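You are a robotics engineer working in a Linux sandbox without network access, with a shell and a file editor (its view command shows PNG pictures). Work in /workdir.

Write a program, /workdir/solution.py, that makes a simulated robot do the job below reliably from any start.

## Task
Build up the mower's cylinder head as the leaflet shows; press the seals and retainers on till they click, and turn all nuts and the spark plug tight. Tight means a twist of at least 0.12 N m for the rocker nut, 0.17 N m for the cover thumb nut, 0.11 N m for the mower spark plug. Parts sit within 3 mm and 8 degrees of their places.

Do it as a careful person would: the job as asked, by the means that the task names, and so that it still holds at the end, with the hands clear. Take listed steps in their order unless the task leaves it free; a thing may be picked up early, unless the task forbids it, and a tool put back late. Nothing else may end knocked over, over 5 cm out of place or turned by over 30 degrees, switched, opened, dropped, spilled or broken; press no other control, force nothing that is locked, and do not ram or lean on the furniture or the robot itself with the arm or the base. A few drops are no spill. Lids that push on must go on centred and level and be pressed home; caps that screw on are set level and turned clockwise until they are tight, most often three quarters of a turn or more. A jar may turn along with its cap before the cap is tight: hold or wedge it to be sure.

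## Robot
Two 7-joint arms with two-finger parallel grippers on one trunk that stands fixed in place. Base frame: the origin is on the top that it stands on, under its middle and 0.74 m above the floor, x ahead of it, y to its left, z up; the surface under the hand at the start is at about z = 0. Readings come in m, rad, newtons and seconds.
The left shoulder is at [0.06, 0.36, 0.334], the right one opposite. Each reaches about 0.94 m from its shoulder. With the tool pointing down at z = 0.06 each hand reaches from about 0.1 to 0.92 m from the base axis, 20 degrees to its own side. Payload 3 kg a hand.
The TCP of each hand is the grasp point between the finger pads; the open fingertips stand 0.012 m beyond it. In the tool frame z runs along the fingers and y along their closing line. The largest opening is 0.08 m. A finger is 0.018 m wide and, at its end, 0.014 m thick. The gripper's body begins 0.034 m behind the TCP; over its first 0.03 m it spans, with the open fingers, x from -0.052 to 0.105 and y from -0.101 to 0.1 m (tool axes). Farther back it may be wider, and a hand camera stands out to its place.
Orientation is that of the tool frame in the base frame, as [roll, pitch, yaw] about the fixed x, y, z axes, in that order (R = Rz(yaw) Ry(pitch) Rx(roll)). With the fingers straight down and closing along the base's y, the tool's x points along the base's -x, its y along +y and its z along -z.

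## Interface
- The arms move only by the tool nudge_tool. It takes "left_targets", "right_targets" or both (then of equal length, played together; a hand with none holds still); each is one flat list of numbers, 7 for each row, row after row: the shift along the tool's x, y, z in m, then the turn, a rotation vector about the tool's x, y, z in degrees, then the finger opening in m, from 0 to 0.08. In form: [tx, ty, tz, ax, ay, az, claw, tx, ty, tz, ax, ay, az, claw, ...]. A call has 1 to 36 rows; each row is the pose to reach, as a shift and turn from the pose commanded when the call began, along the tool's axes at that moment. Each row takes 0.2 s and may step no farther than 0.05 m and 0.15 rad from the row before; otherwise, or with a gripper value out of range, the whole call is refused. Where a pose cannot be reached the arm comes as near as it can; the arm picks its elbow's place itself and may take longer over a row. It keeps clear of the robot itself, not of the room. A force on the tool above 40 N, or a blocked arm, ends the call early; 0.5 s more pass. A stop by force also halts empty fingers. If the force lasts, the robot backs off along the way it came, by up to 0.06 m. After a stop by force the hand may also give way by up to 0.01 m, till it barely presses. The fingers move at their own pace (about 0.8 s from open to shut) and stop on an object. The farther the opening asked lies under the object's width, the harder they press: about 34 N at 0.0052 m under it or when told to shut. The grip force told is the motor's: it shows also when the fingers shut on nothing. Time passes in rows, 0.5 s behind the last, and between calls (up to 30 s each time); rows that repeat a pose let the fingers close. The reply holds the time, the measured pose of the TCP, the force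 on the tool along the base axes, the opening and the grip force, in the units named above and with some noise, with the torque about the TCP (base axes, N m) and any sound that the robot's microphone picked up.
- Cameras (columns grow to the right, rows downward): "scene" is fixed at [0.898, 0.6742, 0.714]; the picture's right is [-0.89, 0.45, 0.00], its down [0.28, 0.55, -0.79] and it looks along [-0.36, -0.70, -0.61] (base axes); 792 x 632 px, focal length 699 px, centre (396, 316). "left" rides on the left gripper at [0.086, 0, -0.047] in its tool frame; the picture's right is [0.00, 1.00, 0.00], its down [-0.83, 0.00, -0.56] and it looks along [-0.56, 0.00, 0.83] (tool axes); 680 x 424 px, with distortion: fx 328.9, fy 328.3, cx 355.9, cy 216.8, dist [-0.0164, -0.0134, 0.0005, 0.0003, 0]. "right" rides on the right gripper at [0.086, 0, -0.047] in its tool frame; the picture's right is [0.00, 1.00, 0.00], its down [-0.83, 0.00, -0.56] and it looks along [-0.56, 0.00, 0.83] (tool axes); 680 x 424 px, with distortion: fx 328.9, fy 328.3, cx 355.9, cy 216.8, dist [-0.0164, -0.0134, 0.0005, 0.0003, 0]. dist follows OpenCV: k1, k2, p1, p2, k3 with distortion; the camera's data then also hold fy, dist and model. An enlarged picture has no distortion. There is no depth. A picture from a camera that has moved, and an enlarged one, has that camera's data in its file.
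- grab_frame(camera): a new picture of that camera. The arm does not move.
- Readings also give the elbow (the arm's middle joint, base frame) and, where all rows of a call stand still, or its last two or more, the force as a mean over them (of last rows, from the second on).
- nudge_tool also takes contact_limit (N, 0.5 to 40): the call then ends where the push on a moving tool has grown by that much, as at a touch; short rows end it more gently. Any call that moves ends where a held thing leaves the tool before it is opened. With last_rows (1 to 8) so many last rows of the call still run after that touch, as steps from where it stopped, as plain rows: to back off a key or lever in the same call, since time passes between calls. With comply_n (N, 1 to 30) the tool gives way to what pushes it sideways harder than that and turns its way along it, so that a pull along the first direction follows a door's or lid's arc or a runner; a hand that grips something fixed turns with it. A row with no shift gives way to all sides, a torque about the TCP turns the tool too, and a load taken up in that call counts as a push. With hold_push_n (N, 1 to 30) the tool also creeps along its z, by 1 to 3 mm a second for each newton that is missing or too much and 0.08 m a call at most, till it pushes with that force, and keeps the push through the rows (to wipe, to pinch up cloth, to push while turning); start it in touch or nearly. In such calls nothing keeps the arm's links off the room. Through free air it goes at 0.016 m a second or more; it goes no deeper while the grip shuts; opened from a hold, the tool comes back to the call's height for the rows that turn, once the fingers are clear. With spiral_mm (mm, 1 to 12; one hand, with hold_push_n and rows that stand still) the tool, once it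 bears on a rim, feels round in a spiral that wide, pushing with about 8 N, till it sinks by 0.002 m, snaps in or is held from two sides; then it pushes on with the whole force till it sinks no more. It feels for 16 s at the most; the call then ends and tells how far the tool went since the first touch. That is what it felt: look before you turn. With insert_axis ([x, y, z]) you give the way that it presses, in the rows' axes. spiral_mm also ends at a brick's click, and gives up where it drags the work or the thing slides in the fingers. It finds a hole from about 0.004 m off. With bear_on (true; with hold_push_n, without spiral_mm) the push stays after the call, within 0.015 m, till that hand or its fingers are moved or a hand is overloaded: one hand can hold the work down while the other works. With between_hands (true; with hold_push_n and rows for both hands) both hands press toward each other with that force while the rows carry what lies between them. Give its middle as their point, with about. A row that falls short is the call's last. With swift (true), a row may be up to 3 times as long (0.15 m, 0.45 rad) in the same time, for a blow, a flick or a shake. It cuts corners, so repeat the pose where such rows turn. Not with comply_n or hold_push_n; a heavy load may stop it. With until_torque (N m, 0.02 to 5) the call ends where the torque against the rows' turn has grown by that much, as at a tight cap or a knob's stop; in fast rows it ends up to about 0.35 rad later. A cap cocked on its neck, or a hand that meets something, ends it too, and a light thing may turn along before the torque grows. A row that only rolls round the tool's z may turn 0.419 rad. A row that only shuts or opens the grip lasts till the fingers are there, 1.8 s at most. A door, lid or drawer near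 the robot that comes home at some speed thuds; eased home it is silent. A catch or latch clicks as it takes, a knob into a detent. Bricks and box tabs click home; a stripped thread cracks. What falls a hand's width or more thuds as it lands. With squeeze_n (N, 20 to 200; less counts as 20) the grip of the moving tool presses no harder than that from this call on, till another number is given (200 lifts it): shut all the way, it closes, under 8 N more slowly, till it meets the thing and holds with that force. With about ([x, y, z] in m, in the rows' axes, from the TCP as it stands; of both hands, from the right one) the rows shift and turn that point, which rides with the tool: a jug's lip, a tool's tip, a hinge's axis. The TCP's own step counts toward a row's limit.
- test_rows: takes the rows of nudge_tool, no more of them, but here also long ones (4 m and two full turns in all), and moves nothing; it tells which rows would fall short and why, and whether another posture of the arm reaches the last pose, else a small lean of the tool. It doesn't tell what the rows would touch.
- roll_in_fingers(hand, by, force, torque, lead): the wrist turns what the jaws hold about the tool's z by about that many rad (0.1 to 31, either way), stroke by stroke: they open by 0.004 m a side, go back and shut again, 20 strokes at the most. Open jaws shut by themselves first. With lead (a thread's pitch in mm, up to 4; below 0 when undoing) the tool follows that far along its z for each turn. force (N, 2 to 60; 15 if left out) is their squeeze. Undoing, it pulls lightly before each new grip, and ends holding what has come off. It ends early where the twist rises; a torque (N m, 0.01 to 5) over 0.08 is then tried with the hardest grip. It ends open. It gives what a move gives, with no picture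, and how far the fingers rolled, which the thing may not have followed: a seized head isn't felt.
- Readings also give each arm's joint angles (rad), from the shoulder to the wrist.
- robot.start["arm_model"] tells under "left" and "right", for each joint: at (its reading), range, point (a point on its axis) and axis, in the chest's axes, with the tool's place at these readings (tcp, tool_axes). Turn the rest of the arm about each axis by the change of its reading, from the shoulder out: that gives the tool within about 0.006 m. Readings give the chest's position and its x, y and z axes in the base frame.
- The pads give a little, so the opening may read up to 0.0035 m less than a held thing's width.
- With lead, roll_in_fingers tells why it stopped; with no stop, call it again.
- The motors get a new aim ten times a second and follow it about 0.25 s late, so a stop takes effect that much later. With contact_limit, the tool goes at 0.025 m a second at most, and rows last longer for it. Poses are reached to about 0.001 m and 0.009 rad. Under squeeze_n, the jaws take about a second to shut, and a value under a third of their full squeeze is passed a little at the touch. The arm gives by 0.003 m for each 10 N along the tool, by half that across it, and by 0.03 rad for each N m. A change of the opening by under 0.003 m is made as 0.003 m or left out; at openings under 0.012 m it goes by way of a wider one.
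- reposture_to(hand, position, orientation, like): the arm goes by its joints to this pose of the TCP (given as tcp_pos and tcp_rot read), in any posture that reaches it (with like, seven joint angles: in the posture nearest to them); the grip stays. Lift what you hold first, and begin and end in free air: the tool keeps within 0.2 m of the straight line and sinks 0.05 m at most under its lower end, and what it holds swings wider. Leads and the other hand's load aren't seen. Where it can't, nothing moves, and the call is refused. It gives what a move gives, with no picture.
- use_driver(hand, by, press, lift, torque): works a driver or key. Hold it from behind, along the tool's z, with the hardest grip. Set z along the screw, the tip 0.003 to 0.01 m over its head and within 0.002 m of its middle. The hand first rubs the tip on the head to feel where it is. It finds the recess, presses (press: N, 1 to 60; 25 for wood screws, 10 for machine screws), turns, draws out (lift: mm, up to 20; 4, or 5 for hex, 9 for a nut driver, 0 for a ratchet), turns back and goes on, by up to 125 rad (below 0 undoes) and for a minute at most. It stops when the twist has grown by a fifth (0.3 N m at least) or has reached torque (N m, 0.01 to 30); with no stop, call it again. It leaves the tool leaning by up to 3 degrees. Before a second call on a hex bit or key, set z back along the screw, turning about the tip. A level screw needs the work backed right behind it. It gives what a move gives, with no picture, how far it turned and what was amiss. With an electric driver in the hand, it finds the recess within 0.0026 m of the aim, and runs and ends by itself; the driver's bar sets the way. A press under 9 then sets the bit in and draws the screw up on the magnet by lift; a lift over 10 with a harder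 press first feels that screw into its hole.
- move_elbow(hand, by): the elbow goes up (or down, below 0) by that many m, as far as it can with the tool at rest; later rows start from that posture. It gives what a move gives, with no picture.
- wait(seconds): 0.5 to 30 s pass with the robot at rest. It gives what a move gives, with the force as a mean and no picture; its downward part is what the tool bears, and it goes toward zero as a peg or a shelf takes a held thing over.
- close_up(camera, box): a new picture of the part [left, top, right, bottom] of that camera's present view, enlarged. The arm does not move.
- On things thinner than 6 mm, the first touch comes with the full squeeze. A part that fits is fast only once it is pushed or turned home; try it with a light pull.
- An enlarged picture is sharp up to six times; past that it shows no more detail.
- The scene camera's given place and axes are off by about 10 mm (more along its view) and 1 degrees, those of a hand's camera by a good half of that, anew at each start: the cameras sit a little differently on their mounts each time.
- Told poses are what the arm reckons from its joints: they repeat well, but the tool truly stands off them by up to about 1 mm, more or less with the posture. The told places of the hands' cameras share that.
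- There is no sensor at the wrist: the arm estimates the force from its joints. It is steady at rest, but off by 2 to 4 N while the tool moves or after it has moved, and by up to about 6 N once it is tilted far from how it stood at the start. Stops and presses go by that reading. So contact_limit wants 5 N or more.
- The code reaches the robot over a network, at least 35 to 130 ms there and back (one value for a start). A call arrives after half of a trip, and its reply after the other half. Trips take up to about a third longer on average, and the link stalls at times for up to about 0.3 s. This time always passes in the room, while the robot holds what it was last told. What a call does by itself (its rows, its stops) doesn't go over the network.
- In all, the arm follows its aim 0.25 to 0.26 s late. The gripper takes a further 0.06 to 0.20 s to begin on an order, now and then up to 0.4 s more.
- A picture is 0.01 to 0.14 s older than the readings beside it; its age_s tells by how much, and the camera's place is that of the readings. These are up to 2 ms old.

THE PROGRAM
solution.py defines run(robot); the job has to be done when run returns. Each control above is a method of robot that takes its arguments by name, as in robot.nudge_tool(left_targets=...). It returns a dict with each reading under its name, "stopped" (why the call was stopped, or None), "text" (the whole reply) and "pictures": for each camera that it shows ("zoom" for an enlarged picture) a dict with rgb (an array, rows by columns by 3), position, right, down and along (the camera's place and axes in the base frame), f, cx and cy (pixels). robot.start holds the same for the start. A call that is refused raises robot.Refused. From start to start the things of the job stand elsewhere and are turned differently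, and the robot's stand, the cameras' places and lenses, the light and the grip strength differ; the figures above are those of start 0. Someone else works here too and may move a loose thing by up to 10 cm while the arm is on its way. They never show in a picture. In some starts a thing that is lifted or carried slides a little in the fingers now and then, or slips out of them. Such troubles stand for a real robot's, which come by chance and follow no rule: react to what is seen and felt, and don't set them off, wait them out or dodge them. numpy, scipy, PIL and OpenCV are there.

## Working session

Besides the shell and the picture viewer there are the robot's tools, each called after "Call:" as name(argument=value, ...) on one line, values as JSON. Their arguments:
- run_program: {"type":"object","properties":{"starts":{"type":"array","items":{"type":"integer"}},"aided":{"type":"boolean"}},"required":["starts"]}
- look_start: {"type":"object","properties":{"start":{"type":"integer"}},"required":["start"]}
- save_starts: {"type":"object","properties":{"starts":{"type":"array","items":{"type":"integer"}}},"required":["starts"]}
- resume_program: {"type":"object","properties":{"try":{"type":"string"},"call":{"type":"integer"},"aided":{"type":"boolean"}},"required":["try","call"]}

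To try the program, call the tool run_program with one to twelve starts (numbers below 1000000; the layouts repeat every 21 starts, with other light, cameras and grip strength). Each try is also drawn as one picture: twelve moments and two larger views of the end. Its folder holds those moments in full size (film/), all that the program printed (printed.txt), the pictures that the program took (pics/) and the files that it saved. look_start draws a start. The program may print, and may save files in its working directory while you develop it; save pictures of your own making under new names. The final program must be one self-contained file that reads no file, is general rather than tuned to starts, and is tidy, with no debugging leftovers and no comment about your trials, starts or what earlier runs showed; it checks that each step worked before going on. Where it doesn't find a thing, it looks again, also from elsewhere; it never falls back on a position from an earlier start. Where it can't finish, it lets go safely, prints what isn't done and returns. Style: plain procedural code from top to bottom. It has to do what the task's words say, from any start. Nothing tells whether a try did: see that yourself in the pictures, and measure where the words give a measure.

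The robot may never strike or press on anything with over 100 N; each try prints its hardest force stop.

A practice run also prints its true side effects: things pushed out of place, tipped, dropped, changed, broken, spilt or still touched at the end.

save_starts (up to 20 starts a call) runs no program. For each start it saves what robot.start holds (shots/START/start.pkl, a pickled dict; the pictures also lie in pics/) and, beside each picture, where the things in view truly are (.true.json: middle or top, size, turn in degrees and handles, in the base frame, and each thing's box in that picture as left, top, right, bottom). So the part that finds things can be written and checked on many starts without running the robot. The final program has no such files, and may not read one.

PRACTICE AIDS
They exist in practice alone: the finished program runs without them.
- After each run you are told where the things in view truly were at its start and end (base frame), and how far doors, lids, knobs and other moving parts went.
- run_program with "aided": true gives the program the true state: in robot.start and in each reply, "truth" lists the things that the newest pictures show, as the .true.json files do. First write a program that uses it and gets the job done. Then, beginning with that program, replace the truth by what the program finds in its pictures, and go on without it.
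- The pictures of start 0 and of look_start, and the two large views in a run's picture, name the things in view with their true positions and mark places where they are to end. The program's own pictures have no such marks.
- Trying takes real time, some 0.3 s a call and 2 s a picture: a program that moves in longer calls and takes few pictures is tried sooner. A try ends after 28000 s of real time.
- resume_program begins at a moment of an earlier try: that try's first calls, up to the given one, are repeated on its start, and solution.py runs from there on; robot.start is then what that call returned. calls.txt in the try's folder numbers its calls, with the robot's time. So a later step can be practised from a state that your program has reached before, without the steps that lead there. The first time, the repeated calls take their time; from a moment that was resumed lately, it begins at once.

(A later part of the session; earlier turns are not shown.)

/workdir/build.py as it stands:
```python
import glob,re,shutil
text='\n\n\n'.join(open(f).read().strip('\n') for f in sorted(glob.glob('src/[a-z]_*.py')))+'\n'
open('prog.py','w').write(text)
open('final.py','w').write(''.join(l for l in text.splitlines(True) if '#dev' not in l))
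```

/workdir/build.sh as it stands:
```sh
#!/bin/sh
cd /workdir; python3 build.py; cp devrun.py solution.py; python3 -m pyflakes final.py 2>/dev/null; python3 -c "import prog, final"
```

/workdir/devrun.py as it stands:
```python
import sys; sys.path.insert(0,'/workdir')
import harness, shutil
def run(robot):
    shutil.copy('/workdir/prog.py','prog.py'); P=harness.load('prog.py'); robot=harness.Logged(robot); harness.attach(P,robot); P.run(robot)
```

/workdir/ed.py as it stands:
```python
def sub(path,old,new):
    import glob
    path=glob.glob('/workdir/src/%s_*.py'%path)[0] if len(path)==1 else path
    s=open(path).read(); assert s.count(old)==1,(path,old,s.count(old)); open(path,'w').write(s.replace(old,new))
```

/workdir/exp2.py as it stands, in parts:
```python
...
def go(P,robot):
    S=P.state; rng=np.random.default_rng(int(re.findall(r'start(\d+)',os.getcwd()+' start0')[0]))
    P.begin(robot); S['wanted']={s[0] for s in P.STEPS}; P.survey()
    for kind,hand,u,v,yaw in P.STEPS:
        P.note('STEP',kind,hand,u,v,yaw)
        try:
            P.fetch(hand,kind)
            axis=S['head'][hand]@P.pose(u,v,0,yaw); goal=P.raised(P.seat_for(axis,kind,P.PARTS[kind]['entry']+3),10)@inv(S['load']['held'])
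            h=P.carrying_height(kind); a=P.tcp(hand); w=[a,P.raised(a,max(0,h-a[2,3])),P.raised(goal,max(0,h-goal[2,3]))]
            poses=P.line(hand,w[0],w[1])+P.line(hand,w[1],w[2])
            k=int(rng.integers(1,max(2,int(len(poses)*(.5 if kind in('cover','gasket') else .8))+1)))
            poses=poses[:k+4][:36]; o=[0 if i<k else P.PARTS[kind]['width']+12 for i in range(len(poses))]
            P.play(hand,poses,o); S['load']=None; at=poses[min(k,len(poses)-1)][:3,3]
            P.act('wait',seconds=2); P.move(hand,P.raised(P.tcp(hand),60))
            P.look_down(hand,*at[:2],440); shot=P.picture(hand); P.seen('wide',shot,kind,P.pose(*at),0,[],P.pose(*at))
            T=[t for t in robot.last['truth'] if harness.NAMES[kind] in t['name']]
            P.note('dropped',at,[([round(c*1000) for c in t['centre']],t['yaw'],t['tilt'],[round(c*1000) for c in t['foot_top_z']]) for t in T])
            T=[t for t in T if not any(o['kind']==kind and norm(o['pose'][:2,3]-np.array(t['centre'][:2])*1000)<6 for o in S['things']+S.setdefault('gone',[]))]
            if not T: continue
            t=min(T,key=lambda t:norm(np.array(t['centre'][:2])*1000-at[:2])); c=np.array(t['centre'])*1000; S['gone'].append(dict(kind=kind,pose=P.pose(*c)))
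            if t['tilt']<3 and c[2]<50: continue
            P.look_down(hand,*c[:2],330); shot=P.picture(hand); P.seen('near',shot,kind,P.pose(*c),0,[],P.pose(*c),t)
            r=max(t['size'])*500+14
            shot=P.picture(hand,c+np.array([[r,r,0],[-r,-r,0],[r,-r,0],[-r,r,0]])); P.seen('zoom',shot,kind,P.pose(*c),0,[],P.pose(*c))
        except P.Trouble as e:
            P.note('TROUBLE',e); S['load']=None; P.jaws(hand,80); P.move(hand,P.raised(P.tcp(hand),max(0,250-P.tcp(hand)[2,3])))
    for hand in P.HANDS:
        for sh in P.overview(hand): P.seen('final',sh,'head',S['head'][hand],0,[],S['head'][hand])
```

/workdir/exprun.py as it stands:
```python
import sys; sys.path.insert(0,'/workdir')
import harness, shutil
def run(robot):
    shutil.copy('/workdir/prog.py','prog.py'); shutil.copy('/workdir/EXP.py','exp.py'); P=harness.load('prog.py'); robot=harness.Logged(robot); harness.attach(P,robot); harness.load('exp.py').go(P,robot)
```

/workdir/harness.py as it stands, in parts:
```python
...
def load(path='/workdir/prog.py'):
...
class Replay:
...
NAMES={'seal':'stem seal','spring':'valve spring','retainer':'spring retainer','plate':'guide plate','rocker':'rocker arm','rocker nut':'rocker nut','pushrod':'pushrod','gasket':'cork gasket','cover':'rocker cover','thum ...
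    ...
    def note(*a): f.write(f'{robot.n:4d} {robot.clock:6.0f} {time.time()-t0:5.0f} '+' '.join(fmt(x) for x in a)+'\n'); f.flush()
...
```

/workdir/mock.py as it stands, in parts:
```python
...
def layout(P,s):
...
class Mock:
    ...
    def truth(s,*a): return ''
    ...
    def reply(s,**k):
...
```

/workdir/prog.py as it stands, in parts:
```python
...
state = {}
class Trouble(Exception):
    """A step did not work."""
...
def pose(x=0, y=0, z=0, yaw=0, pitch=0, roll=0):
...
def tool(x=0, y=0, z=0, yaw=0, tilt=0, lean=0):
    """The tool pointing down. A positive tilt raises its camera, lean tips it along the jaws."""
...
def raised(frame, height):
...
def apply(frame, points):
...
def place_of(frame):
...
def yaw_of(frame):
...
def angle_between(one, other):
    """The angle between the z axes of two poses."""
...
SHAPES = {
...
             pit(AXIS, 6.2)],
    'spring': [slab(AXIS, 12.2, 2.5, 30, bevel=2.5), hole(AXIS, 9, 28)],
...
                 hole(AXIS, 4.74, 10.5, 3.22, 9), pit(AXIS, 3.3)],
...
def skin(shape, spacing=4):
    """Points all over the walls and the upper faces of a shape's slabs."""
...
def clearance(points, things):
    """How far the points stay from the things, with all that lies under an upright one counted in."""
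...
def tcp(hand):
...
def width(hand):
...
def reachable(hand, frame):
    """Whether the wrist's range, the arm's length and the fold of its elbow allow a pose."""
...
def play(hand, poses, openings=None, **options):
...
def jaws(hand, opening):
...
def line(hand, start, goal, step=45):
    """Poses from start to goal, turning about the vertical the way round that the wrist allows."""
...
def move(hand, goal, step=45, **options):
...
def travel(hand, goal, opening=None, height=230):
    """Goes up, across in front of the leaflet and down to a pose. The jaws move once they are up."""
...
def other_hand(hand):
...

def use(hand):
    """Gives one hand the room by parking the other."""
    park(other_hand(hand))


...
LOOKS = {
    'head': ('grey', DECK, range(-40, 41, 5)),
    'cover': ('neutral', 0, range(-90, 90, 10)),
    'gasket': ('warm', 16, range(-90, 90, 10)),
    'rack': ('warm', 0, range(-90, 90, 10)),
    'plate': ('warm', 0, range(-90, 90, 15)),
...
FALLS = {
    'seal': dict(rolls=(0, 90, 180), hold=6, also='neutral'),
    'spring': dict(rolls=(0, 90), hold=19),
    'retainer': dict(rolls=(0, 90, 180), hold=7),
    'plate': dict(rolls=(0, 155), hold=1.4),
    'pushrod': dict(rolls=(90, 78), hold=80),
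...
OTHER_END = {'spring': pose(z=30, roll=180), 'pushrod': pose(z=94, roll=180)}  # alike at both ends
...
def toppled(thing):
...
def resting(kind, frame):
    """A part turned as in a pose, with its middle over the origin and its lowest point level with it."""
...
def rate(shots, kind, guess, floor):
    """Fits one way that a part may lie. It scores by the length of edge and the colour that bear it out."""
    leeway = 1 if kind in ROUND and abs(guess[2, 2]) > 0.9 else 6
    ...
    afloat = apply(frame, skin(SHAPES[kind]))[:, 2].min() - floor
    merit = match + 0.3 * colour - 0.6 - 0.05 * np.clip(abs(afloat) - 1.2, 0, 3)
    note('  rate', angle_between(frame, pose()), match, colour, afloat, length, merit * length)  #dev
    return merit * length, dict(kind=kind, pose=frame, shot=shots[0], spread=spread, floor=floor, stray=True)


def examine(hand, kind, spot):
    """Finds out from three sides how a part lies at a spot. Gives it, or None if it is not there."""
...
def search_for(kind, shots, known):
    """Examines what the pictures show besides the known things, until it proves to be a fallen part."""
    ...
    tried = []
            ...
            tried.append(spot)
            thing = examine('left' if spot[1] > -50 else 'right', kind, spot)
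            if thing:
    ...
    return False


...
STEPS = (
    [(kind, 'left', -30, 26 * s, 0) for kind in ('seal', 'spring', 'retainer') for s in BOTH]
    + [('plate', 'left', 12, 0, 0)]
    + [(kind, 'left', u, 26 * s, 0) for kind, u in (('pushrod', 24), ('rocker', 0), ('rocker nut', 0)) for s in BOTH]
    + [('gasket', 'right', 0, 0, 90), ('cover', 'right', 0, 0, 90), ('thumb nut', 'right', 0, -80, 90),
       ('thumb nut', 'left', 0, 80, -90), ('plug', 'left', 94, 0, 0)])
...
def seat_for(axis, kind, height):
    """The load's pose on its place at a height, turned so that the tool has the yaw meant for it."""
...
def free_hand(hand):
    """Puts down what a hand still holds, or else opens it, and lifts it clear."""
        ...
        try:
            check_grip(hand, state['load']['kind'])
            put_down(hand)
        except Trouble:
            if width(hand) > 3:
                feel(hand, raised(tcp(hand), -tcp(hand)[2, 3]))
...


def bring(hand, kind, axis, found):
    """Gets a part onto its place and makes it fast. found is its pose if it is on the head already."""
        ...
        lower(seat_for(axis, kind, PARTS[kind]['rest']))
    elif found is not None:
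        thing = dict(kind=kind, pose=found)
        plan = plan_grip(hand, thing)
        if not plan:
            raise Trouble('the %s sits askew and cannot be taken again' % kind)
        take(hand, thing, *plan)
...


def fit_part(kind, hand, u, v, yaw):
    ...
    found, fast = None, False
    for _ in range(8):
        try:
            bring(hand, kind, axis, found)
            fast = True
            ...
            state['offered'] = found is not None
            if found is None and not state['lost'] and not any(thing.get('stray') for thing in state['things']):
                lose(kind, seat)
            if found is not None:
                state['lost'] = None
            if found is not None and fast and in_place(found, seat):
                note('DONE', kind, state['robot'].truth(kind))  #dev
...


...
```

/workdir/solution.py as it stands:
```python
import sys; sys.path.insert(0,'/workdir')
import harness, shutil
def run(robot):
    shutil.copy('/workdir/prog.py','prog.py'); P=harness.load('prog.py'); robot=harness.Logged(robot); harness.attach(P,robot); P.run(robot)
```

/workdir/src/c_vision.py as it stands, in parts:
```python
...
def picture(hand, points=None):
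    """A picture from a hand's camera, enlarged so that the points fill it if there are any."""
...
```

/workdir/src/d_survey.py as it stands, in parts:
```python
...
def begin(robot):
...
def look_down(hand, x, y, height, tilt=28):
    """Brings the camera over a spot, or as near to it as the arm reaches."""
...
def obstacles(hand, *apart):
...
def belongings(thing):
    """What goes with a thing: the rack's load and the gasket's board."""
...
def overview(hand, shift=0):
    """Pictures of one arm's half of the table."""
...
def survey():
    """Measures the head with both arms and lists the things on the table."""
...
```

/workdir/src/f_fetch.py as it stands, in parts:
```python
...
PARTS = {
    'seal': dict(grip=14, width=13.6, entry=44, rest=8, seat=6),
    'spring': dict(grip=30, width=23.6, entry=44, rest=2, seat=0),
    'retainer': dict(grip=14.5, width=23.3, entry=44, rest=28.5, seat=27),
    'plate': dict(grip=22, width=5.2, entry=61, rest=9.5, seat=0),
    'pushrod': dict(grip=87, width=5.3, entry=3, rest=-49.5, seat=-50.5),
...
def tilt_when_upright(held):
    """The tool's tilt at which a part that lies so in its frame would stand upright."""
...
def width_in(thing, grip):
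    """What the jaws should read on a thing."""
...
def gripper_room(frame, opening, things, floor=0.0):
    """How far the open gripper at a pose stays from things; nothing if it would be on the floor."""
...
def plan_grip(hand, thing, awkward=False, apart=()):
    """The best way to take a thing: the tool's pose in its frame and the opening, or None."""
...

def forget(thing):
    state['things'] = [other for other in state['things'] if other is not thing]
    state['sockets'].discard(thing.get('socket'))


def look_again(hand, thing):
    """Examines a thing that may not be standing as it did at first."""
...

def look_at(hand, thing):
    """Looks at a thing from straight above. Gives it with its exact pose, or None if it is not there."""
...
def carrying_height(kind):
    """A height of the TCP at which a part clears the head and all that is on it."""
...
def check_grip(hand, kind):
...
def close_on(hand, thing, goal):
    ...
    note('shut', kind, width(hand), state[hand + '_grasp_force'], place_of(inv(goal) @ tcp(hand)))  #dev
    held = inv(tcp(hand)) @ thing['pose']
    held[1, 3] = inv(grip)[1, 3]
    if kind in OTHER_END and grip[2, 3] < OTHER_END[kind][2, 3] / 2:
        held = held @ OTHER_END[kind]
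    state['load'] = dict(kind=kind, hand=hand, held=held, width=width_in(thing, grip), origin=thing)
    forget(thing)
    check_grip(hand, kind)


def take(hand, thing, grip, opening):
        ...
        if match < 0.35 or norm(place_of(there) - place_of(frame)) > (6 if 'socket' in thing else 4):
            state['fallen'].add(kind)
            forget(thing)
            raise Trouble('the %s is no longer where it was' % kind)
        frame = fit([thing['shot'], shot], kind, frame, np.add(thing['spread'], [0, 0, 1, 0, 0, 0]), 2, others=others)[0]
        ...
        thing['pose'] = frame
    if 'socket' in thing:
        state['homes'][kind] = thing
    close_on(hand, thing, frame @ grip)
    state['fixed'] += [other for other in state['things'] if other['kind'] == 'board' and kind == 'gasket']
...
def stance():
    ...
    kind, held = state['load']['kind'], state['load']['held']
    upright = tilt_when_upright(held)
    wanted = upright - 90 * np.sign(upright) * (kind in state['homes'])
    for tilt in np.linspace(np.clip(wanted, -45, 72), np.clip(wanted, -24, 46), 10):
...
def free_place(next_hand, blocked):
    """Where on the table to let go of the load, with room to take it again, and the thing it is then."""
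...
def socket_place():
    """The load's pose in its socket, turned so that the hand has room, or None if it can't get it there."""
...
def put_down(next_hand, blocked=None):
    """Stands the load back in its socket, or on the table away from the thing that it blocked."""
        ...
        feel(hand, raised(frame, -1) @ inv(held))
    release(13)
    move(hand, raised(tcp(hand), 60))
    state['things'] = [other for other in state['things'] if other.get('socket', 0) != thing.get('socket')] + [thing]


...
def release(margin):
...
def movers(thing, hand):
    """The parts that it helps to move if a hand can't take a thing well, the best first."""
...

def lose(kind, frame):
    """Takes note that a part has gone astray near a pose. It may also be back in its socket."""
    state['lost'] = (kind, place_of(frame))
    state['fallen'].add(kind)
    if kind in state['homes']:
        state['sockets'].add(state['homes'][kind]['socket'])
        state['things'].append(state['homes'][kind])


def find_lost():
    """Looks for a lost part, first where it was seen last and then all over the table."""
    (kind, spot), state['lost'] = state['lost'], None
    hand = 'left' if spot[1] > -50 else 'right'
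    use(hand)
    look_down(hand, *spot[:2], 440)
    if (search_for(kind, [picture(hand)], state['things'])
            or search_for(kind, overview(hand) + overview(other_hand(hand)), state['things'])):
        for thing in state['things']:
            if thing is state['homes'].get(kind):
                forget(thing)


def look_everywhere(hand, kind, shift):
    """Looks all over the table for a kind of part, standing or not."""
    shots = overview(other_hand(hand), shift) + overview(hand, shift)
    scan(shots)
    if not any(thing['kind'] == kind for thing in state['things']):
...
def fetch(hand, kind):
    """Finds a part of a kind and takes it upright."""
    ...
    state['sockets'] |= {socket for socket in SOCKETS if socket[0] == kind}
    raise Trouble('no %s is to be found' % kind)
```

```bash
cd /workdir; cat > /tmp/e3.py <<'E'
from ed import sub
sub('e',"merit = match + 0.3 * colour - 0.6 - 0.05","merit = match + 0.5 * min(colour, 0.7) - 0.8 - 0.05")
sub('e',"return merit * length, dict(kind=kind, pose=frame, shot=shots[0], spread=spread, floor=floor, stray=True)",
"return merit * length, dict(kind=kind, pose=raised(frame, max(0, -afloat)), shot=shots[0], spread=spread,\n                                floor=floor, stray=True)")
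sub('e',"examine('left' if spot[1] > -50 else 'right', kind, spot)","examine(hand_at(spot), kind, spot)")
sub('b','''def use(hand):''','''def hand_at(spot):
    return 'left' if spot[1] > -50 else 'right'


def use(hand):''')
sub('f','''    held = inv(tcp(hand)) @ thing['pose']
''','''    forget(thing)
    if abs(width(hand) - width_in(thing, grip)) > 2.6:
        lose(kind, thing['pose'])
        raise Trouble('the fingers did not close on the %s' % kind)
    held = inv(tcp(hand)) @ thing['pose']
''')
sub('f','''origin=thing)
    forget(thing)
    check_grip(hand, kind)
''','''origin=thing)
''')
sub('f','''            state['fallen'].add(kind)
            forget(thing)
            raise Trouble('the %s is no longer''','''            if 'socket' in thing:
                forget(thing)
            raise Trouble('the %s is no longer''')
sub('f','''    upright = tilt_when_upright(held)
    wanted =''','''    if not toppled(state['load']['origin']):
        return [pose(yaw=-yaw_of(inv(held)))] * 2
    upright = tilt_when_upright(held)
    wanted =''')
sub('f','''    release(13)
    move(hand, raised(tcp(hand), 60))
''','''    release(13)
    state['offered'] = False
    move(hand, raised(tcp(hand), 60))
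''')
s=open('src/f_fetch.py').read()
a=s.index('def lose('); b=s.index('def look_everywhere')
s=s[:a]+'''def find_lost():
    """Looks for a lost part in its socket, where it was seen last, and then all over the table."""
    (kind, spot), state['lost'] = state['lost'], None
    home, hand = state['homes'].get(kind), hand_at(spot)
    if home:
        state['sockets'].add(home['socket'])
        if look_at(hand_at(place_of(home['pose'])), home):
            return
        state['things'] = [thing for thing in state['things'] if thing.get('socket') != home['socket']]
        state['sockets'].discard(home['socket'])
    use(hand)
    look_down(hand, *spot[:2], 440)
    if not search_for(kind, [picture(hand)], state['things']):
        search_for(kind, overview(hand) + overview(other_hand(hand)), state['things'])


'''+s[b:]
s=s.replace('''def look_again(''','''def lose(kind, frame):
    """Takes note that a part has gone astray near a pose."""
    state['lost'] = (kind, place_of(frame))
    state['fallen'].add(kind)


def look_again(''')
open('src/f_fetch.py','w').write(s)
sub('g','''        try:
            check_grip(hand, state['load']['kind'])
            put_down(hand)
''','''        try:
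            state['load']['width'] = max(width(hand), 5)
            check_grip(hand, state['load']['kind'])
            put_down(hand)
''')
sub('g','''            if found is None and not state['lost'] and not any(thing.get('stray') for thing in state['things']):
                lose(kind, seat)
            if found is not None:
                state['lost'] = None
''','''            if found is not None:
                state['lost'] = None
            elif not state['lost']:
                lose(kind, seat)
''')
sub('g','''    for _ in range(8):
        try:
            bring(''','''    for attempt in range(10):
        if attempt == 2:
            state['fallen'].add(kind)
        try:
            bring(''')
E
python3 /tmp/e3.py; ./build.sh
cat > exp4.py <<'E'
"""drops parts and has the program recover them"""
import numpy as np,os,re,harness,traceback
from numpy.linalg import inv,norm
def go(P,robot):
    S=P.state; seed=int(re.findall(r'start(\d+)',os.getcwd()+' start0')[0]); rng=np.random.default_rng(seed)
    P.begin(robot); S['wanted']={s[0] for s in P.STEPS}; P.survey()
    steps={s[0]:s for s in P.STEPS[::-1]}
    kinds=[k for k in steps if k not in('cover','gasket')]; rng.shuffle(kinds); kinds+=['gasket']*(seed%2)
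    for kind in kinds:
        _,hand,u,v,yaw=steps[kind]; P.note('STEP',kind,hand,u,v,yaw)
        try:
            P.fetch(hand,kind)
            axis=S['head'][hand]@P.pose(u,v,0,yaw); goal=P.raised(P.seat_for(axis,kind,P.PARTS[kind]['entry']+3),10)@inv(S['load']['held'])
            h=P.carrying_height(kind); a=P.tcp(hand); w=[a,P.raised(a,max(0,h-a[2,3])),P.raised(goal,max(0,h-goal[2,3]))]
            if kind in P.ROUND+('rocker','plate') and rng.random()<.6:
                for t in rng.permutation(np.arange(-180,180,30)):
                    g=P.tool(*(a[:2,3]+rng.uniform(-25,25,2)),rng.uniform(110,150),t,rng.uniform(60,80))
                    if P.reachable(hand,g) and P.gripper_room(g,40,P.obstacles(hand))>15: break
                P.travel(hand,g); P.jaws(hand,40)
            else:
                poses=P.line(hand,w[0],w[1])+P.line(hand,w[1],w[2])
                k=int(rng.integers(1,max(2,int(len(poses)*(.4 if kind in('cover','gasket') else .6))+1)))
                poses=poses[:k+3][:36]; P.play(hand,poses,[0 if i<k else P.PARTS[kind]['width']+12 for i in range(len(poses))])
            P.jaws(hand,0); P.free_hand(hand); P.note('dropped',S['lost'][1])
            for attempt in range(4):
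                try:
                    P.fetch(hand,kind); P.note('RECOVERED',kind,robot.truth(kind,True)); P.put_down(hand); break
                except P.Trouble as e:
                    P.note('TROUBLE',e)
                    for either in P.HANDS: P.free_hand(either)
                    if 'no way' in str(e) or 'to be found' in str(e): break
        except P.Trouble as e:
            P.note('TROUBLE',e)
            for either in P.HANDS: P.free_hand(either)
        except Exception: P.note('CRASH',traceback.format_exc().replace('\n','|')); S['load']=None; P.free_hand(hand)
        S['lost']=None
E
sed 's/EXP/exp4/' exprun.py > solution.py
cat > t21.py <<'E'
"""planning of recoveries without robot"""
import harness,mock,pickle,numpy as np,time,sys
from numpy.linalg import inv,norm
P=harness.load(); S=P.state; P.note=lambda *a:0; P.seen=lambda *a:0
rng=np.random.default_rng(int(sys.argv[1])); K={v:k for k,v in harness.NAMES.items()}
import collections; C=collections.defaultdict(list)
for s in (0,1,2,4,6,9):
  L=mock.layout(P,s); start=pickle.load(open(f'shots/{s}/start.pkl','rb'))
  for kind in P.FALLS:
    for roll in P.FALLS[kind]['rolls']:
      if roll in(0,78): continue
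      m=mock.Mock(P,start); m.check=False; P.begin(m); hy=mock.HEADY[s]
      for h in P.HANDS: S['head'][h]=P.pose(415,hy,85)
      S['fixed'].append(dict(kind='leaflet',pose=P.pose(290,hy-50,0,0,63))); order=[x[0] for x in P.STEPS]
      for t in L:
            k=K.get(t['name']); c=np.array(t['centre'])*1000
            if k in P.LOOKS and order.index(k)>=order.index(kind):
                th=dict(kind=k,pose=P.pose(c[0],c[1],P.LOOKS[k][1],t['yaw']-(0 if k=='rocker' else 90)),sure=.9); S['things']+=[th]+P.belongings(th)
      R=sorted([np.array(t['centre'])*1000 for t in L if t['name']=='pushrod'],key=lambda c:c[1]); d=(R[1]-R[0])/norm(R[1]-R[0]); c=R[0]+49.5*d
      th=dict(kind='rack',pose=P.pose(c[0],c[1],0,np.degrees(np.arctan2(-d[0],d[1]))),sure=.9); S['things']+=[th]+P.belongings(th)
      for t in S['things']:
          if t['kind']==kind and 'socket' in t: S['homes'][kind]=t
      if kind in S['homes']: P.forget(S['homes'][kind])
      while True:
          f=P.pose(rng.uniform(330,660),hy+rng.uniform(0,380),0,rng.uniform(0,360))@P.resting(kind,P.pose(roll=roll))
          if P.clearance(P.apply(f,P.skin(P.SHAPES[kind])),P.obstacles('left'))>1: break
      th=dict(kind=kind,pose=f,floor=0,stray=True); t0=time.time(); out=''
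      for n in range(4):
          plan=P.plan_grip('left',th); tag='G'
          if not plan:
              S['things'].append(th); mv=next(P.movers(th,'left')); S['things'].pop()
              if mv is not th and 'socket' not in mv: P.forget(mv); out+='m'; continue
              plan=P.plan_grip('left',th,True); tag='a'
          if not plan: out+='X'; break
          g=th['pose']@plan[0]; m.T['left']=g; S.update(m.reply()); held=inv(plan[0])
          if kind in P.OTHER_END and plan[0][2,3]<P.OTHER_END[kind][2,3]/2: held=held@P.OTHER_END[kind]
          S['load']=dict(kind=kind,hand='left',held=held,width=P.width_in(th,plan[0]),origin=th); out+=f"{tag}{P.tilt_when_upright(held):.0f}"
          if P.socket_place() is not None: out+='S'; break
          try: fr,th=P.free_place('left',None)
          except P.Trouble: out+='F'; break
          out+=f"r{P.angle_between(fr,P.pose()):.0f}d{P.apply(fr,P.skin(P.SHAPES[kind]))[:,2].min():.0f}"
          if not P.toppled(th): break
      C[kind,roll].append(f'{out}({time.time()-t0:.0f}s)')
for k,v in C.items(): print(k,*v)
E
python3 t21.py 0
```

```text
('seal', 90) a27r90d2G74r19d5(1s) G62r7d6(1s) G-40r9d5(0s) G-48r17d3(0s) mG-40r9d5(0s) a-24r90d4mG-40r9d5(1s)
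('seal', 180) G-130r99d5a90r35d6(1s) G-130r99d5G74r19d5(1s) G-130r99d5G62r7d6(2s) a180r125d5a74r19d5(26s) G-130r99d5a74r19d5(1s) mG152r100d5mG-40r9d5(4s)
('spring', 90) G62r2d6(1s) X(1s) X(1s) G74r14d4(2s) G62r2d6(1s) G74r14d4(2s)
('retainer', 90) a-90r59d2(1s) mG-40r9d6(0s) a1r90d0a90r35d5(1s) G-40r9d6(0s) a-90r59d2(1s) X(1s)
('retainer', 180) G152r97d5G62r9d6(1s) G152r97d5G62r9d6(0s) G152r97d5a120r62d7a120r62d7a120r62d7(3s) G152r97d5G62r9d6(0s) G152r97d5a-48r56d7G-13r0d3(2s) G152r97d5G-40r9d6(1s)
('plate', 155) G-125r80d4G-48r17d2(0s) G-113r68d6G-40r11d5(0s) mG139r67d0G62r9d7(0s) G-113r68d6G-40r11d5(0s) G-105r62d3G-40r11d5(0s) G139r67d0G74r19d2(0s)
('pushrod', 90) G-48S(0s) G62S(0s) G-40S(0s) G62S(0s) G62S(0s) X(1s)
('rocker', 90) G62r5d6(0s) a-60r27d5(0s) G62r5d6(0s) a90r32d6(1s) G-40r7d5(0s) G62r5d6(0s)
('rocker', -90) G74r19d3(1s) G74r19d3(0s) G-40r7d5(0s) G74r19d3(0s) G62r5d6(0s) G-40r7d5(0s)
('rocker', 180) G152r94d6G74r19d3(1s) mG164r106d6a90r32d6(1s) mG152r94d6G-40r7d5(0s) G152r94d6a-75r42d7(0s) G152r94d6a-75r42d7(0s) a180r125d4a-75r42d7(2s)
('rocker nut', 90) G62r5d6(0s) G-48r15d5(0s) G-48r15d5(0s) a90r35d4(1s) G-40r7d5(0s) G62r5d6(0s)
('rocker nut', 180) G152r97d6a-60r27d5(0s) G152r97d6G62r5d6(0s) G152r97d6G62r5d6(0s) G152r97d6G62r5d6(0s) G152r97d6G62r5d6(0s) G152r97d6a90r35d4(1s)
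('thumb nut', 85) X(0s) a50r85d1a50r85d1a50r85d1a50r85d1(1s) G57r0d-0(0s) G57r0d-0(0s) G-35r0d0(0s) a50r85d1a-0r85d0a0r85d0a0r85d0(1s)
('thumb nut', 180) G152r97d4a-60r20d5(0s) G152r97d4G62r0d-0(0s) G152r97d4G62r0d0(0s) G152r97d4G62r0d0(0s) G152r97d4G62r0d-0(0s) G152r97d4G62r14d-0(0s)
('plug', 90) G-48S(0s) G-40S(0s) G-40S(0s) G-40S(0s) G-40S(0s) a-6r90d4a92r90d0a62r90d1a63r90d1(0s)
```

```bash
cd /workdir; ls; wc -l src/*; cat build.sh; cat src/a_geometry* src/b_motion*
```

```text
F23.pkl
F24.pkl
R12.pkl
__pycache__
brief.py
build.py
build.sh
cal.pkl
cal0.py
cal1.py
cal2.py
calls.py
chat.py
crop.py
cstat.py
dev.py
devrun.py
dims.py
ed.py
exp1.py
exp2.py
exp3.py
exp4.py
exprun.py
final.py
geo.py
harness.py
kin.py
mock.py
mont.py
picm.py
pics
pr.sh
prog.py
raw.py
runs
shots
showfit.py
showlog.py
slides.py
solution.py
src
src_v1
src_v2
start0
swiv.py
t1.py
t10.py
t11.py
t12.py
t13.py
t14.py
t15.py
t16.py
t17.py
t18.py
t19.py
t2.py
t20.py
t21.py
t3.py
t4.py
t5.py
t6.py
t7.py
t8.py
t9.py
vis.py
yawtrack.py
  238 src/a_geometry.py
  168 src/b_motion.py
  227 src/c_vision.py
  285 src/d_survey.py
  153 src/e_fallen.py
  417 src/f_fetch.py
  306 src/g_fit.py
 1794 total
#!/bin/sh
cd /workdir; python3 build.py; cp devrun.py solution.py; python3 -m pyflakes final.py 2>/dev/null; python3 -c "import prog, final"
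"""Builds up the mower's cylinder head as the leaflet shows.

Lengths are in mm and angles in degrees. A pose is a 4 x 4 matrix, in the base frame unless
named otherwise. Each thing is described once, as a stack of convex slabs; that gives its
outline for the cameras as well as the room that the gripper has to leave it.
"""
import cv2
import numpy as np
from numpy.linalg import inv, norm
from scipy.spatial.transform import Rotation

HANDS = ('left', 'right')
SIDE = {'left': 1, 'right': -1}
TIP = 12  # the fingertips stand this far beyond the TCP
DECK = 85  # height of the head's deck over the table

state = {}


class Trouble(Exception):
    """A step did not work."""


# ---------------------------------------------------------------- poses and shapes

def pose(x=0, y=0, z=0, yaw=0, pitch=0, roll=0):
    frame = np.eye(4)
    frame[:3, :3] = Rotation.from_euler('xyz', [roll, pitch, yaw], degrees=True).as_matrix()
    frame[:3, 3] = x, y, z
    return frame


def tool(x=0, y=0, z=0, yaw=0, tilt=0, lean=0):
    """The tool pointing down. A positive tilt raises its camera, lean tips it along the jaws."""
    return pose(x, y, z, yaw, 180 + tilt, lean)


def small(step):
    """The pose of a shift and a rotation vector."""
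    frame = np.eye(4)
    frame[:3, :3] = cv2.Rodrigues(np.radians(step[3:6]))[0]
    frame[:3, 3] = step[:3]
    return frame


def raised(frame, height):
    return pose(z=height) @ frame


def apply(frame, points):
    return np.asarray(points) @ frame[:3, :3].T + frame[:3, 3]


def place_of(frame):
    return frame[:3, 3]


def turn_of(frame):
    return Rotation.from_matrix(frame[:3, :3]).as_rotvec(degrees=True)


def yaw_of(frame):
    return np.degrees(np.arctan2(-frame[0, 1], frame[1, 1]))


def angle_between(one, other):
    """The angle between the z axes of two poses."""
    return np.degrees(np.arccos(np.clip(one[:3, 2] @ other[:3, 2], -1, 1)))


def alike(one, other, shift, turn):
    return norm(place_of(one) - place_of(other)) < shift and norm(turn_of(inv(one) @ other)) < turn


def wrap(angle):
    return (angle + 180) % 360 - 180


def box(x0, x1, y0, y1):
    return [(x1, y0), (x1, y1), (x0, y1), (x0, y0)]


def contour(corners, radius):
    """Points and normals round the hull of discs at the corners, which run counter-clockwise."""
    corners = np.array(corners, float)
    along = np.roll(corners, -1, 0) - corners
    facing = np.arctan2(-along[:, 0], along[:, 1])
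    points, angles = [], []
    for i, corner in enumerate(corners):
        sweep = (facing[i] - facing[i - 1]) % (2 * np.pi) or 2 * np.pi
        count = int(np.ceil(sweep / (0.131 if radius > 2 else 0.8)))
        length = int(np.ceil(norm(along[i]) / (4 if norm(along[i]) > 15 else 2)))
        angles += list(facing[i - 1] + sweep * (np.arange(count) + 0.5) / count)
        angles += [facing[i]] * length
        points += [corner] * count + [corner + along[i] * (k + 0.5) / length for k in range(length)]
    normals = np.stack([np.cos(angles), np.sin(angles)], 1)
    return np.array(points) + radius * normals, normals


def slab(corners, radius, bottom, top, edges='outline', bevel=0.0, flat=False):
    """An upright convex prism; a flat one has a plain top on which things may come to lie.

    Of its edges the cameras use 'outline', 'top', 'sides', 'none', or 'under': only once it has toppled.
    """
    points, normals = contour(corners, radius)
    straight = (norm(normals - np.roll(normals, 1, 0), axis=1) < 1e-9)
    walls = np.unique(np.vstack([normals[straight], normals[::2]]).round(6), axis=0)
    planes = [(*wall, 0, -(np.array(corners) @ wall).max() - radius) for wall in walls]
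    return dict(points=points, normals=normals, bottom=bottom, top=top, edges=edges, bevel=bevel, flat=flat,
                planes=np.array(planes + [(0, 0, 1, -top), (0, 0, -1, bottom)]))


def hole(corners, radius, top, far_radius=None, far_top=None):
    """A hole, which shows its upper rim on the near side and maybe a lower one on the far side."""
    points, normals = contour(corners, radius)
    return dict(points=points, normals=normals, top=top, edges='hole',
                far_points=points + normals * ((far_radius or radius) - radius),
                far_top=top if far_top is None else far_top)


def pit(corners, radius):
    """A hole in the underside."""
    return dict(hole(corners, radius, 0), edges='pit')


def solids(shape):
    return [piece for piece in shape if 'planes' in piece]


AXIS = [(0, 0)]
HEXAGON = [(48, -46), (48, 46), (0, 80), (-48, 46), (-48, -46), (0, -80)]
ROCKER = [(-36, -3), (-30, -5.2), (0, -10), (25, -7.3), (29, -5.3), (31.3, -2), (31.3, 2), (29, 5.3),
          (25, 7.3), (0, 10), (-30, 5.2), (-36, 3)]
SPANNER_FLATS = [(11.9 * np.cos(angle), 11.9 * np.sin(angle)) for angle in np.radians(range(0, 360, 60))]
BOTH = (1, -1)

SHAPES = {
    'seal': [slab(AXIS, 7.2, 6.9, 12, bevel=0.3), slab(AXIS, 7.5, 0, 6.9, 'sides'), hole(AXIS, 3.2, 12),
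             pit(AXIS, 6.2)],
    'spring': [slab(AXIS, 12.2, 2.5, 30, bevel=2.5), hole(AXIS, 9, 28)],
    'retainer': [slab(AXIS, 12.46, 3.8, 10.5, bevel=1), slab(AXIS, 8.4, 0, 3.8, 'under'),
                 hole(AXIS, 4.74, 10.5, 3.22, 9), pit(AXIS, 3.3)],
    'plate': [slab(box(-13.8, 13.8, -29.8, 29.8), 8.1, 0, 2.7),
              slab(box(-14.5, 14.5, -2, 2), 0.8, 2.7, 18.5, 'top')]
    + [hole([(-12, 26 * s)], 6.1, 2.7, far_top=0.5) for s in BOTH]
    + [hole([(12, 26 * s)], 4.55, 2.7, far_top=0.5) for s in BOTH]
    + [pit([(u, 26 * s)], radius) for u, radius in ((-12, 6.1), (12, 4.55)) for s in BOTH],
    'pushrod': [slab(AXIS, 3.08, 0, 94, bevel=1.6)],
    'rocker': [slab(ROCKER, 1, 5.9, 15.5), slab([(24, 0)], 7.2, 0, 5.9, 'under'), slab([(24, 0)], 4, 15.5, 19, 'none'),
               slab(box(-34.4, -25.6, -5.3, 5.3), 0.1, 0, 5.9, 'under'), hole(AXIS, 3.35, 15.5), pit([(24, 0)], 3.8)],
    'rocker nut': [slab(AXIS, 8.6, 3.5, 15, 'top'), slab(AXIS, 6.8, 0, 3.5, 'under'), hole(AXIS, 3.2, 15), pit(AXIS, 3.2)],
    'gasket': [slab(HEXAGON, 12, 0, 4), hole(box(-47.8, 47.8, -45.8, 45.8), 0.1, 4, far_top=0)]
    + [hole([(0, 80 * s)], 3.65, 4) for s in BOTH],
    'cover': [slab(HEXAGON, 12, 0, 4), slab(box(-36.6, 36.6, -35.1, 35.1), 10.9, 4, 75, 'top', 3.5),
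              slab(box(-42, 42, -40, 40), 11, 4, 30, 'none'), slab(AXIS, 11, 75, 91, 'none'),
              slab(AXIS, 12.6, 91, 97, 'top', 0.6)] + [hole([(0, 80 * s)], 3.7, 4) for s in BOTH],
    'thumb nut': [slab(AXIS, 11.3, 21, 32, bevel=1.5), slab(AXIS, 7.95, 0, 21), pit(AXIS, 3.2)],
    'plug': [slab(SPANNER_FLATS, 0.1, 19.9, 30.1, 'top')] + [slab(AXIS, *step) for step in (
        (7, 0, 11.4, 'sides'), (10, 11.4, 19.9), (6.9, 30.8, 38), (5.9, 38, 48, 'sides'), (5.65, 48, 58, 'sides'),
        (4, 58, 61.3, 'top'), (2.95, 61.3, 68.3, 'top'), (2.1, 68.3, 69, 'top'))],
    'rack': [slab(box(-23, 23, -70, 70), 1, 0, 40, 'top', flat=True)],
    'board': [slab(box(-66, 66, -62, 62), 0.1, 0, 5, 'none', flat=True)]
    + [slab(box(-66, 66, 52.5 * s - 4, 52.5 * s + 4), 0.1, 5, 16, 'none') for s in BOTH],
    'leaflet': [slab(box(-297, 0, -209, 209), 0.1, -130, 0, 'top')],
    'head': [slab(HEXAGON, 12, -10, 0, 'top', flat=True), slab(box(-46, 46, -48, 48), 12, -DECK, -10, 'none'),
             slab([(94, 0), (55, 6), (55, -6)], 17, -DECK, -24.6, 'none'), hole([(94, 0)], 7.7, -24.6),
             slab(box(-57, 106, -92, 92), 8, -DECK, -76, 'none', flat=True)]
    + [slab([(u, 86 * s)], 10, -76, -68, 'none') for u in (-51, 100) for s in BOTH]
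    + [piece for s in BOTH for piece in (
        slab([(-30, 26 * s)], 5.4, 3, 12, 'sides'), slab([(-30, 26 * s)], 3, 12, 44, 'sides'),
        slab([(0, 26 * s)], 5, 0, 44, 'sides'), slab([(0, 26 * s)], 3, 44, 61, 'none'),
        slab([(0, 80 * s)], 3, 0, 17, 'none'), hole([(24, 26 * s)], 3.7, 0))],
}


def fingers(opening):
    """Both fingers, in the tool frame."""
    steps = ((9, 15, -6, TIP), (10.5, 21, -20, -6), (10.5, 26, -34, -20))
    return [slab(box(-width, width, *sorted((s * opening / 2, s * (opening / 2 + thick)))), 0.1, z0, z1)
            for s in BOTH for width, thick, z0, z1 in steps]


def skin(shape, spacing=4):
    """Points all over the walls and the upper faces of a shape's slabs."""
    found = []
    for piece in solids(shape):
        low, high = piece['points'].min(0), piece['points'].max(0)
        grid = np.mgrid[low[0]:high[0]:spacing, low[1]:high[1]:spacing].reshape(2, -1).T
        walls = piece['planes'][:-2]
        found.append(at_height(grid[(grid @ walls[:, :2].T + walls[:, 3]).max(1) < 0], piece['top']))
        count = int(np.ceil((piece['top'] - piece['bottom']) / 8)) + 1
        found += [at_height(piece['points'], z) for z in np.linspace(piece['bottom'], piece['top'], count)]
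    return np.vstack(found)


def at_height(points, height):
    return np.column_stack([points, np.broadcast_to(height, len(points))])


PALM = skin([slab(box(-12, 12, -92, 92), 9, -110, -34), slab(box(-52, -20, -21, 21), 0.1, -80, -45),
             slab(box(68, 105, -22, 22), 0.1, -95, -44), slab(AXIS, 52, -210, -110)])


def hidden(points, eye, shape, frame):
    """Which of the points a shape hides from the eye."""
    back = inv(frame)
    points, eye = apply(back, points), apply(back, eye)
    covered = np.zeros(len(points), bool)
    for piece in solids(shape):
        planes = piece['planes']
        here = points @ planes[:, :3].T + planes[:, 3] + 0.4
        there = planes[:, :3] @ eye + planes[:, 3] + 0.4
        crossing = here / np.where(np.abs(here - there) < 1e-9, 1e-9, here - there)
        enter = np.where(here > 0, np.where(there < here, crossing, 2), 0).max(1)
        leave = np.where((there > 0) & (there > here), crossing, 1).min(1)
        covered |= (enter < leave) & (enter < 1)
    return covered


def clearance(points, things):
    """How far the points stay from the things, with all that lies under an upright one counted in."""
    least = 30.0
    low, high = points.min(0) - 30, points.max(0) + 30
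    for thing in things:
        frame = thing['pose']
        for piece in solids(SHAPES[thing['kind']]):
            rims = apply(frame, np.vstack([at_height(piece['points'], piece[z]) for z in ('top', 'bottom')]))
            near, far = rims.min(0), rims.max(0)
            if (far < low).any() or (near > high).any():
                continue
            close = points[(points < far + least).all(1) & (points[:, :2] > near[:2] - least).all(1)]
            if len(close):
                planes = piece['planes'][:-1] if frame[2, 2] > 0.9 else piece['planes']
                gaps = apply(inv(frame), close) @ planes[:, :3].T + planes[:, 3]
                least = max(0.0, min(least, gaps.max(1).min()))
    return least




# ---------------------------------------------------------------- moving the arms

def act(name, **arguments):
    try:
        reply = getattr(state['robot'], name)(**arguments)
    except state['robot'].Refused as refusal:
        raise Trouble('%s was refused: %s' % (name, refusal))
    state.update({key: value for key, value in reply.items() if key.startswith(HANDS)})
    state['clicked'] |= 'snap' in str(reply.get('heard'))
    if reply.get('heard') or reply.get('stopped') and 'contact_limit' not in arguments: note('  !', name, reply.get('heard'), reply.get('stopped'))  #dev
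    return reply


def tcp(hand):
    return pose(*np.multiply(state[hand + '_tcp_pos'], 1000), *np.degrees(state[hand + '_tcp_rot'])[::-1])


def width(hand):
    return state[hand + '_gripper_width'] * 1000


def shoulder(hand):
    return np.array([60, 360 * SIDE[hand], 334])


def bearing(hand, frame):
    x, y, _ = place_of(frame) - shoulder(hand)
    return np.degrees(np.arctan2(y, x))


def inward(hand, frame):
    """The direction across the tool, in its own axes, in which the arm leaves the wrist."""
    across = apply(inv(frame), shoulder(hand) + [0, 0, 100]) * [1, 1, 0]
    return across / norm(across)


def wrist_roll(hand, frame):
    """About how far the last joint stands from the middle of its range."""
    x, y, _ = inward(hand, frame)
    return wrap(np.degrees(np.arctan2(y, x)) + 45 * SIDE[hand])


def sixth_joint(hand, frame):
    return apply(frame, 88 * inward(hand, frame) - [0, 0, 210])


def stretch(hand, frame):
    """How far the arm has to reach from its shoulder."""
    return norm(sixth_joint(hand, frame) - shoulder(hand))


def reachable(hand, frame):
    """Whether the wrist's range, the arm's length and the fold of its elbow allow a pose."""
    outward = (sixth_joint(hand, frame) - shoulder(hand))[:2]
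    return (abs(wrist_roll(hand, frame)) < 140 and outward @ frame[:2, 2] < 0.7 * norm(outward)
            and stretch(hand, frame) < 697 and norm(outward) > 220)


def play_rows(hand, rows, **options):
    """Runs rows of shift, turn and opening, as nudge_tool takes them but in mm."""
    state['opening'][hand] = rows[-1][6]
    scaled = np.array(rows, float) * [0.001, 0.001, 0.001, 1, 1, 1, 0.001]
    return act('nudge_tool', **{hand + '_targets': scaled.ravel().tolist()}, **options)


def play(hand, poses, openings=None, **options):
    back = inv(tcp(hand))
    openings = np.broadcast_to(state['opening'][hand] if openings is None else openings, len(poses))
    return play_rows(hand, [[*place_of(back @ goal), *turn_of(back @ goal), opening]
                            for goal, opening in zip(poses, openings)], **options)


def jaws(hand, opening):
    return play_rows(hand, [[0, 0, 0, 0, 0, 0, opening]])


def line(hand, start, goal, step=45):
    """Poses from start to goal, turning about the vertical the way round that the wrist allows."""
    spin = wrist_roll(hand, goal) - wrist_roll(hand, start) + wrap(bearing(hand, goal) - bearing(hand, start))
    spin += wrap(yaw_of(goal) - yaw_of(start) - spin)
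    rest = turn_of(inv(pose(yaw=spin) @ start) @ goal)
    shift = place_of(goal) - place_of(start)
    count = int(max(1, np.ceil(norm(shift) / step), np.ceil((abs(spin) + norm(rest)) / 8)))
    poses = []
    for share in np.arange(1, count + 1) / count:
        poses.append(pose(yaw=spin * share) @ start @ small([0, 0, 0, *(rest * share)]))
        poses[-1][:3, 3] = place_of(start) + shift * share
    return poses


def follow(hand, poses, openings=None, **options):
    """Goes through any number of poses. Tells whether it was stopped on the way."""
    openings = np.broadcast_to(state['opening'][hand] if openings is None else openings, len(poses))
    while poses:
        back = inv(tcp(hand))
        count = next((i for i, p in enumerate(poses) if i == 36 or i and norm(turn_of(back @ p)) > 165), len(poses))
        if play(hand, poses[:count], openings[:count], **options)['stopped']:
            return True
        poses, openings = poses[count:], openings[count:]
    return False


def move(hand, goal, step=45, **options):
    return follow(hand, line(hand, tcp(hand), goal, step), **options)


def feel(hand, goal, limit=6):
    """Moves slowly to a pose. Tells whether something was met on the way."""
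    return move(hand, goal, max(5, norm(place_of(goal) - place_of(tcp(hand))) / 34), contact_limit=limit)


def settle(hand, goal, tolerance=0.7):
    for _ in range(2):
        if not alike(tcp(hand), goal, tolerance, 0.5):
            follow(hand, line(hand, tcp(hand), goal) + [goal])


def travel(hand, goal, opening=None, height=230):
    """Goes up, across in front of the leaflet and down to a pose. The jaws move once they are up."""
    start = tcp(hand)
    way = [raised(start, max(0, height - start[2, 3])), raised(goal, max(0, height - goal[2, 3]))]
    if norm(place_of(goal)[:2] - place_of(start)[:2]) > 100 and min(way[0][2, 3], way[1][2, 3]) < 320:
        way[1:1] = [pose(x=410 - end[0, 3]) @ end for end in way if end[0, 3] < 400]
    legs = [line(hand, begin, end) if not np.allclose(begin, end) else []
            for begin, end in zip([start] + way, way + [goal])]
    poses = sum(legs, []) + [goal]
    before = state['opening'][hand]
    openings = [before if opening is None or index < len(legs[0]) else opening for index in range(len(poses))]
    if follow(hand, poses, openings) or not alike(tcp(hand), goal, 6, 4):
        raise Trouble('the %s arm did not get to its place' % hand)


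def raise_elbow(hand):
    """Brings the elbow back up if it has swung out to the side."""
    side = np.cross(sixth_joint(hand, tcp(hand)) - shoulder(hand), [0, 0, 1])
    if abs((np.multiply(state[hand + '_elbow'], 1000) - shoulder(hand)) @ side) > 100 * norm(side):
        before = state[hand + '_elbow']  #dev
        act('move_elbow', hand=hand, by=0.2)
        note('elbow', before, state[hand + '_elbow'])  #dev


def park(hand):
    rest = tool(450, 430 * SIDE[hand], 340)
    if alike(tcp(hand), rest, 20, 10):
        return
    try:
        travel(hand, rest, height=260)
    except Trouble:
        if tcp(hand)[2, 3] < 250:
            raise
        act('reposture_to', hand=hand, position=(place_of(rest) / 1000).tolist(), orientation=[np.pi, 0, np.pi],
            like=state['robot'].start[hand + '_joint angles'])
    raise_elbow(hand)


def other_hand(hand):
    return 'right' if hand == 'left' else 'left'


def hand_at(spot):
    return 'left' if spot[1] > -50 else 'right'


def use(hand):
    """Gives one hand the room by parking the other."""
    park(other_hand(hand))
```

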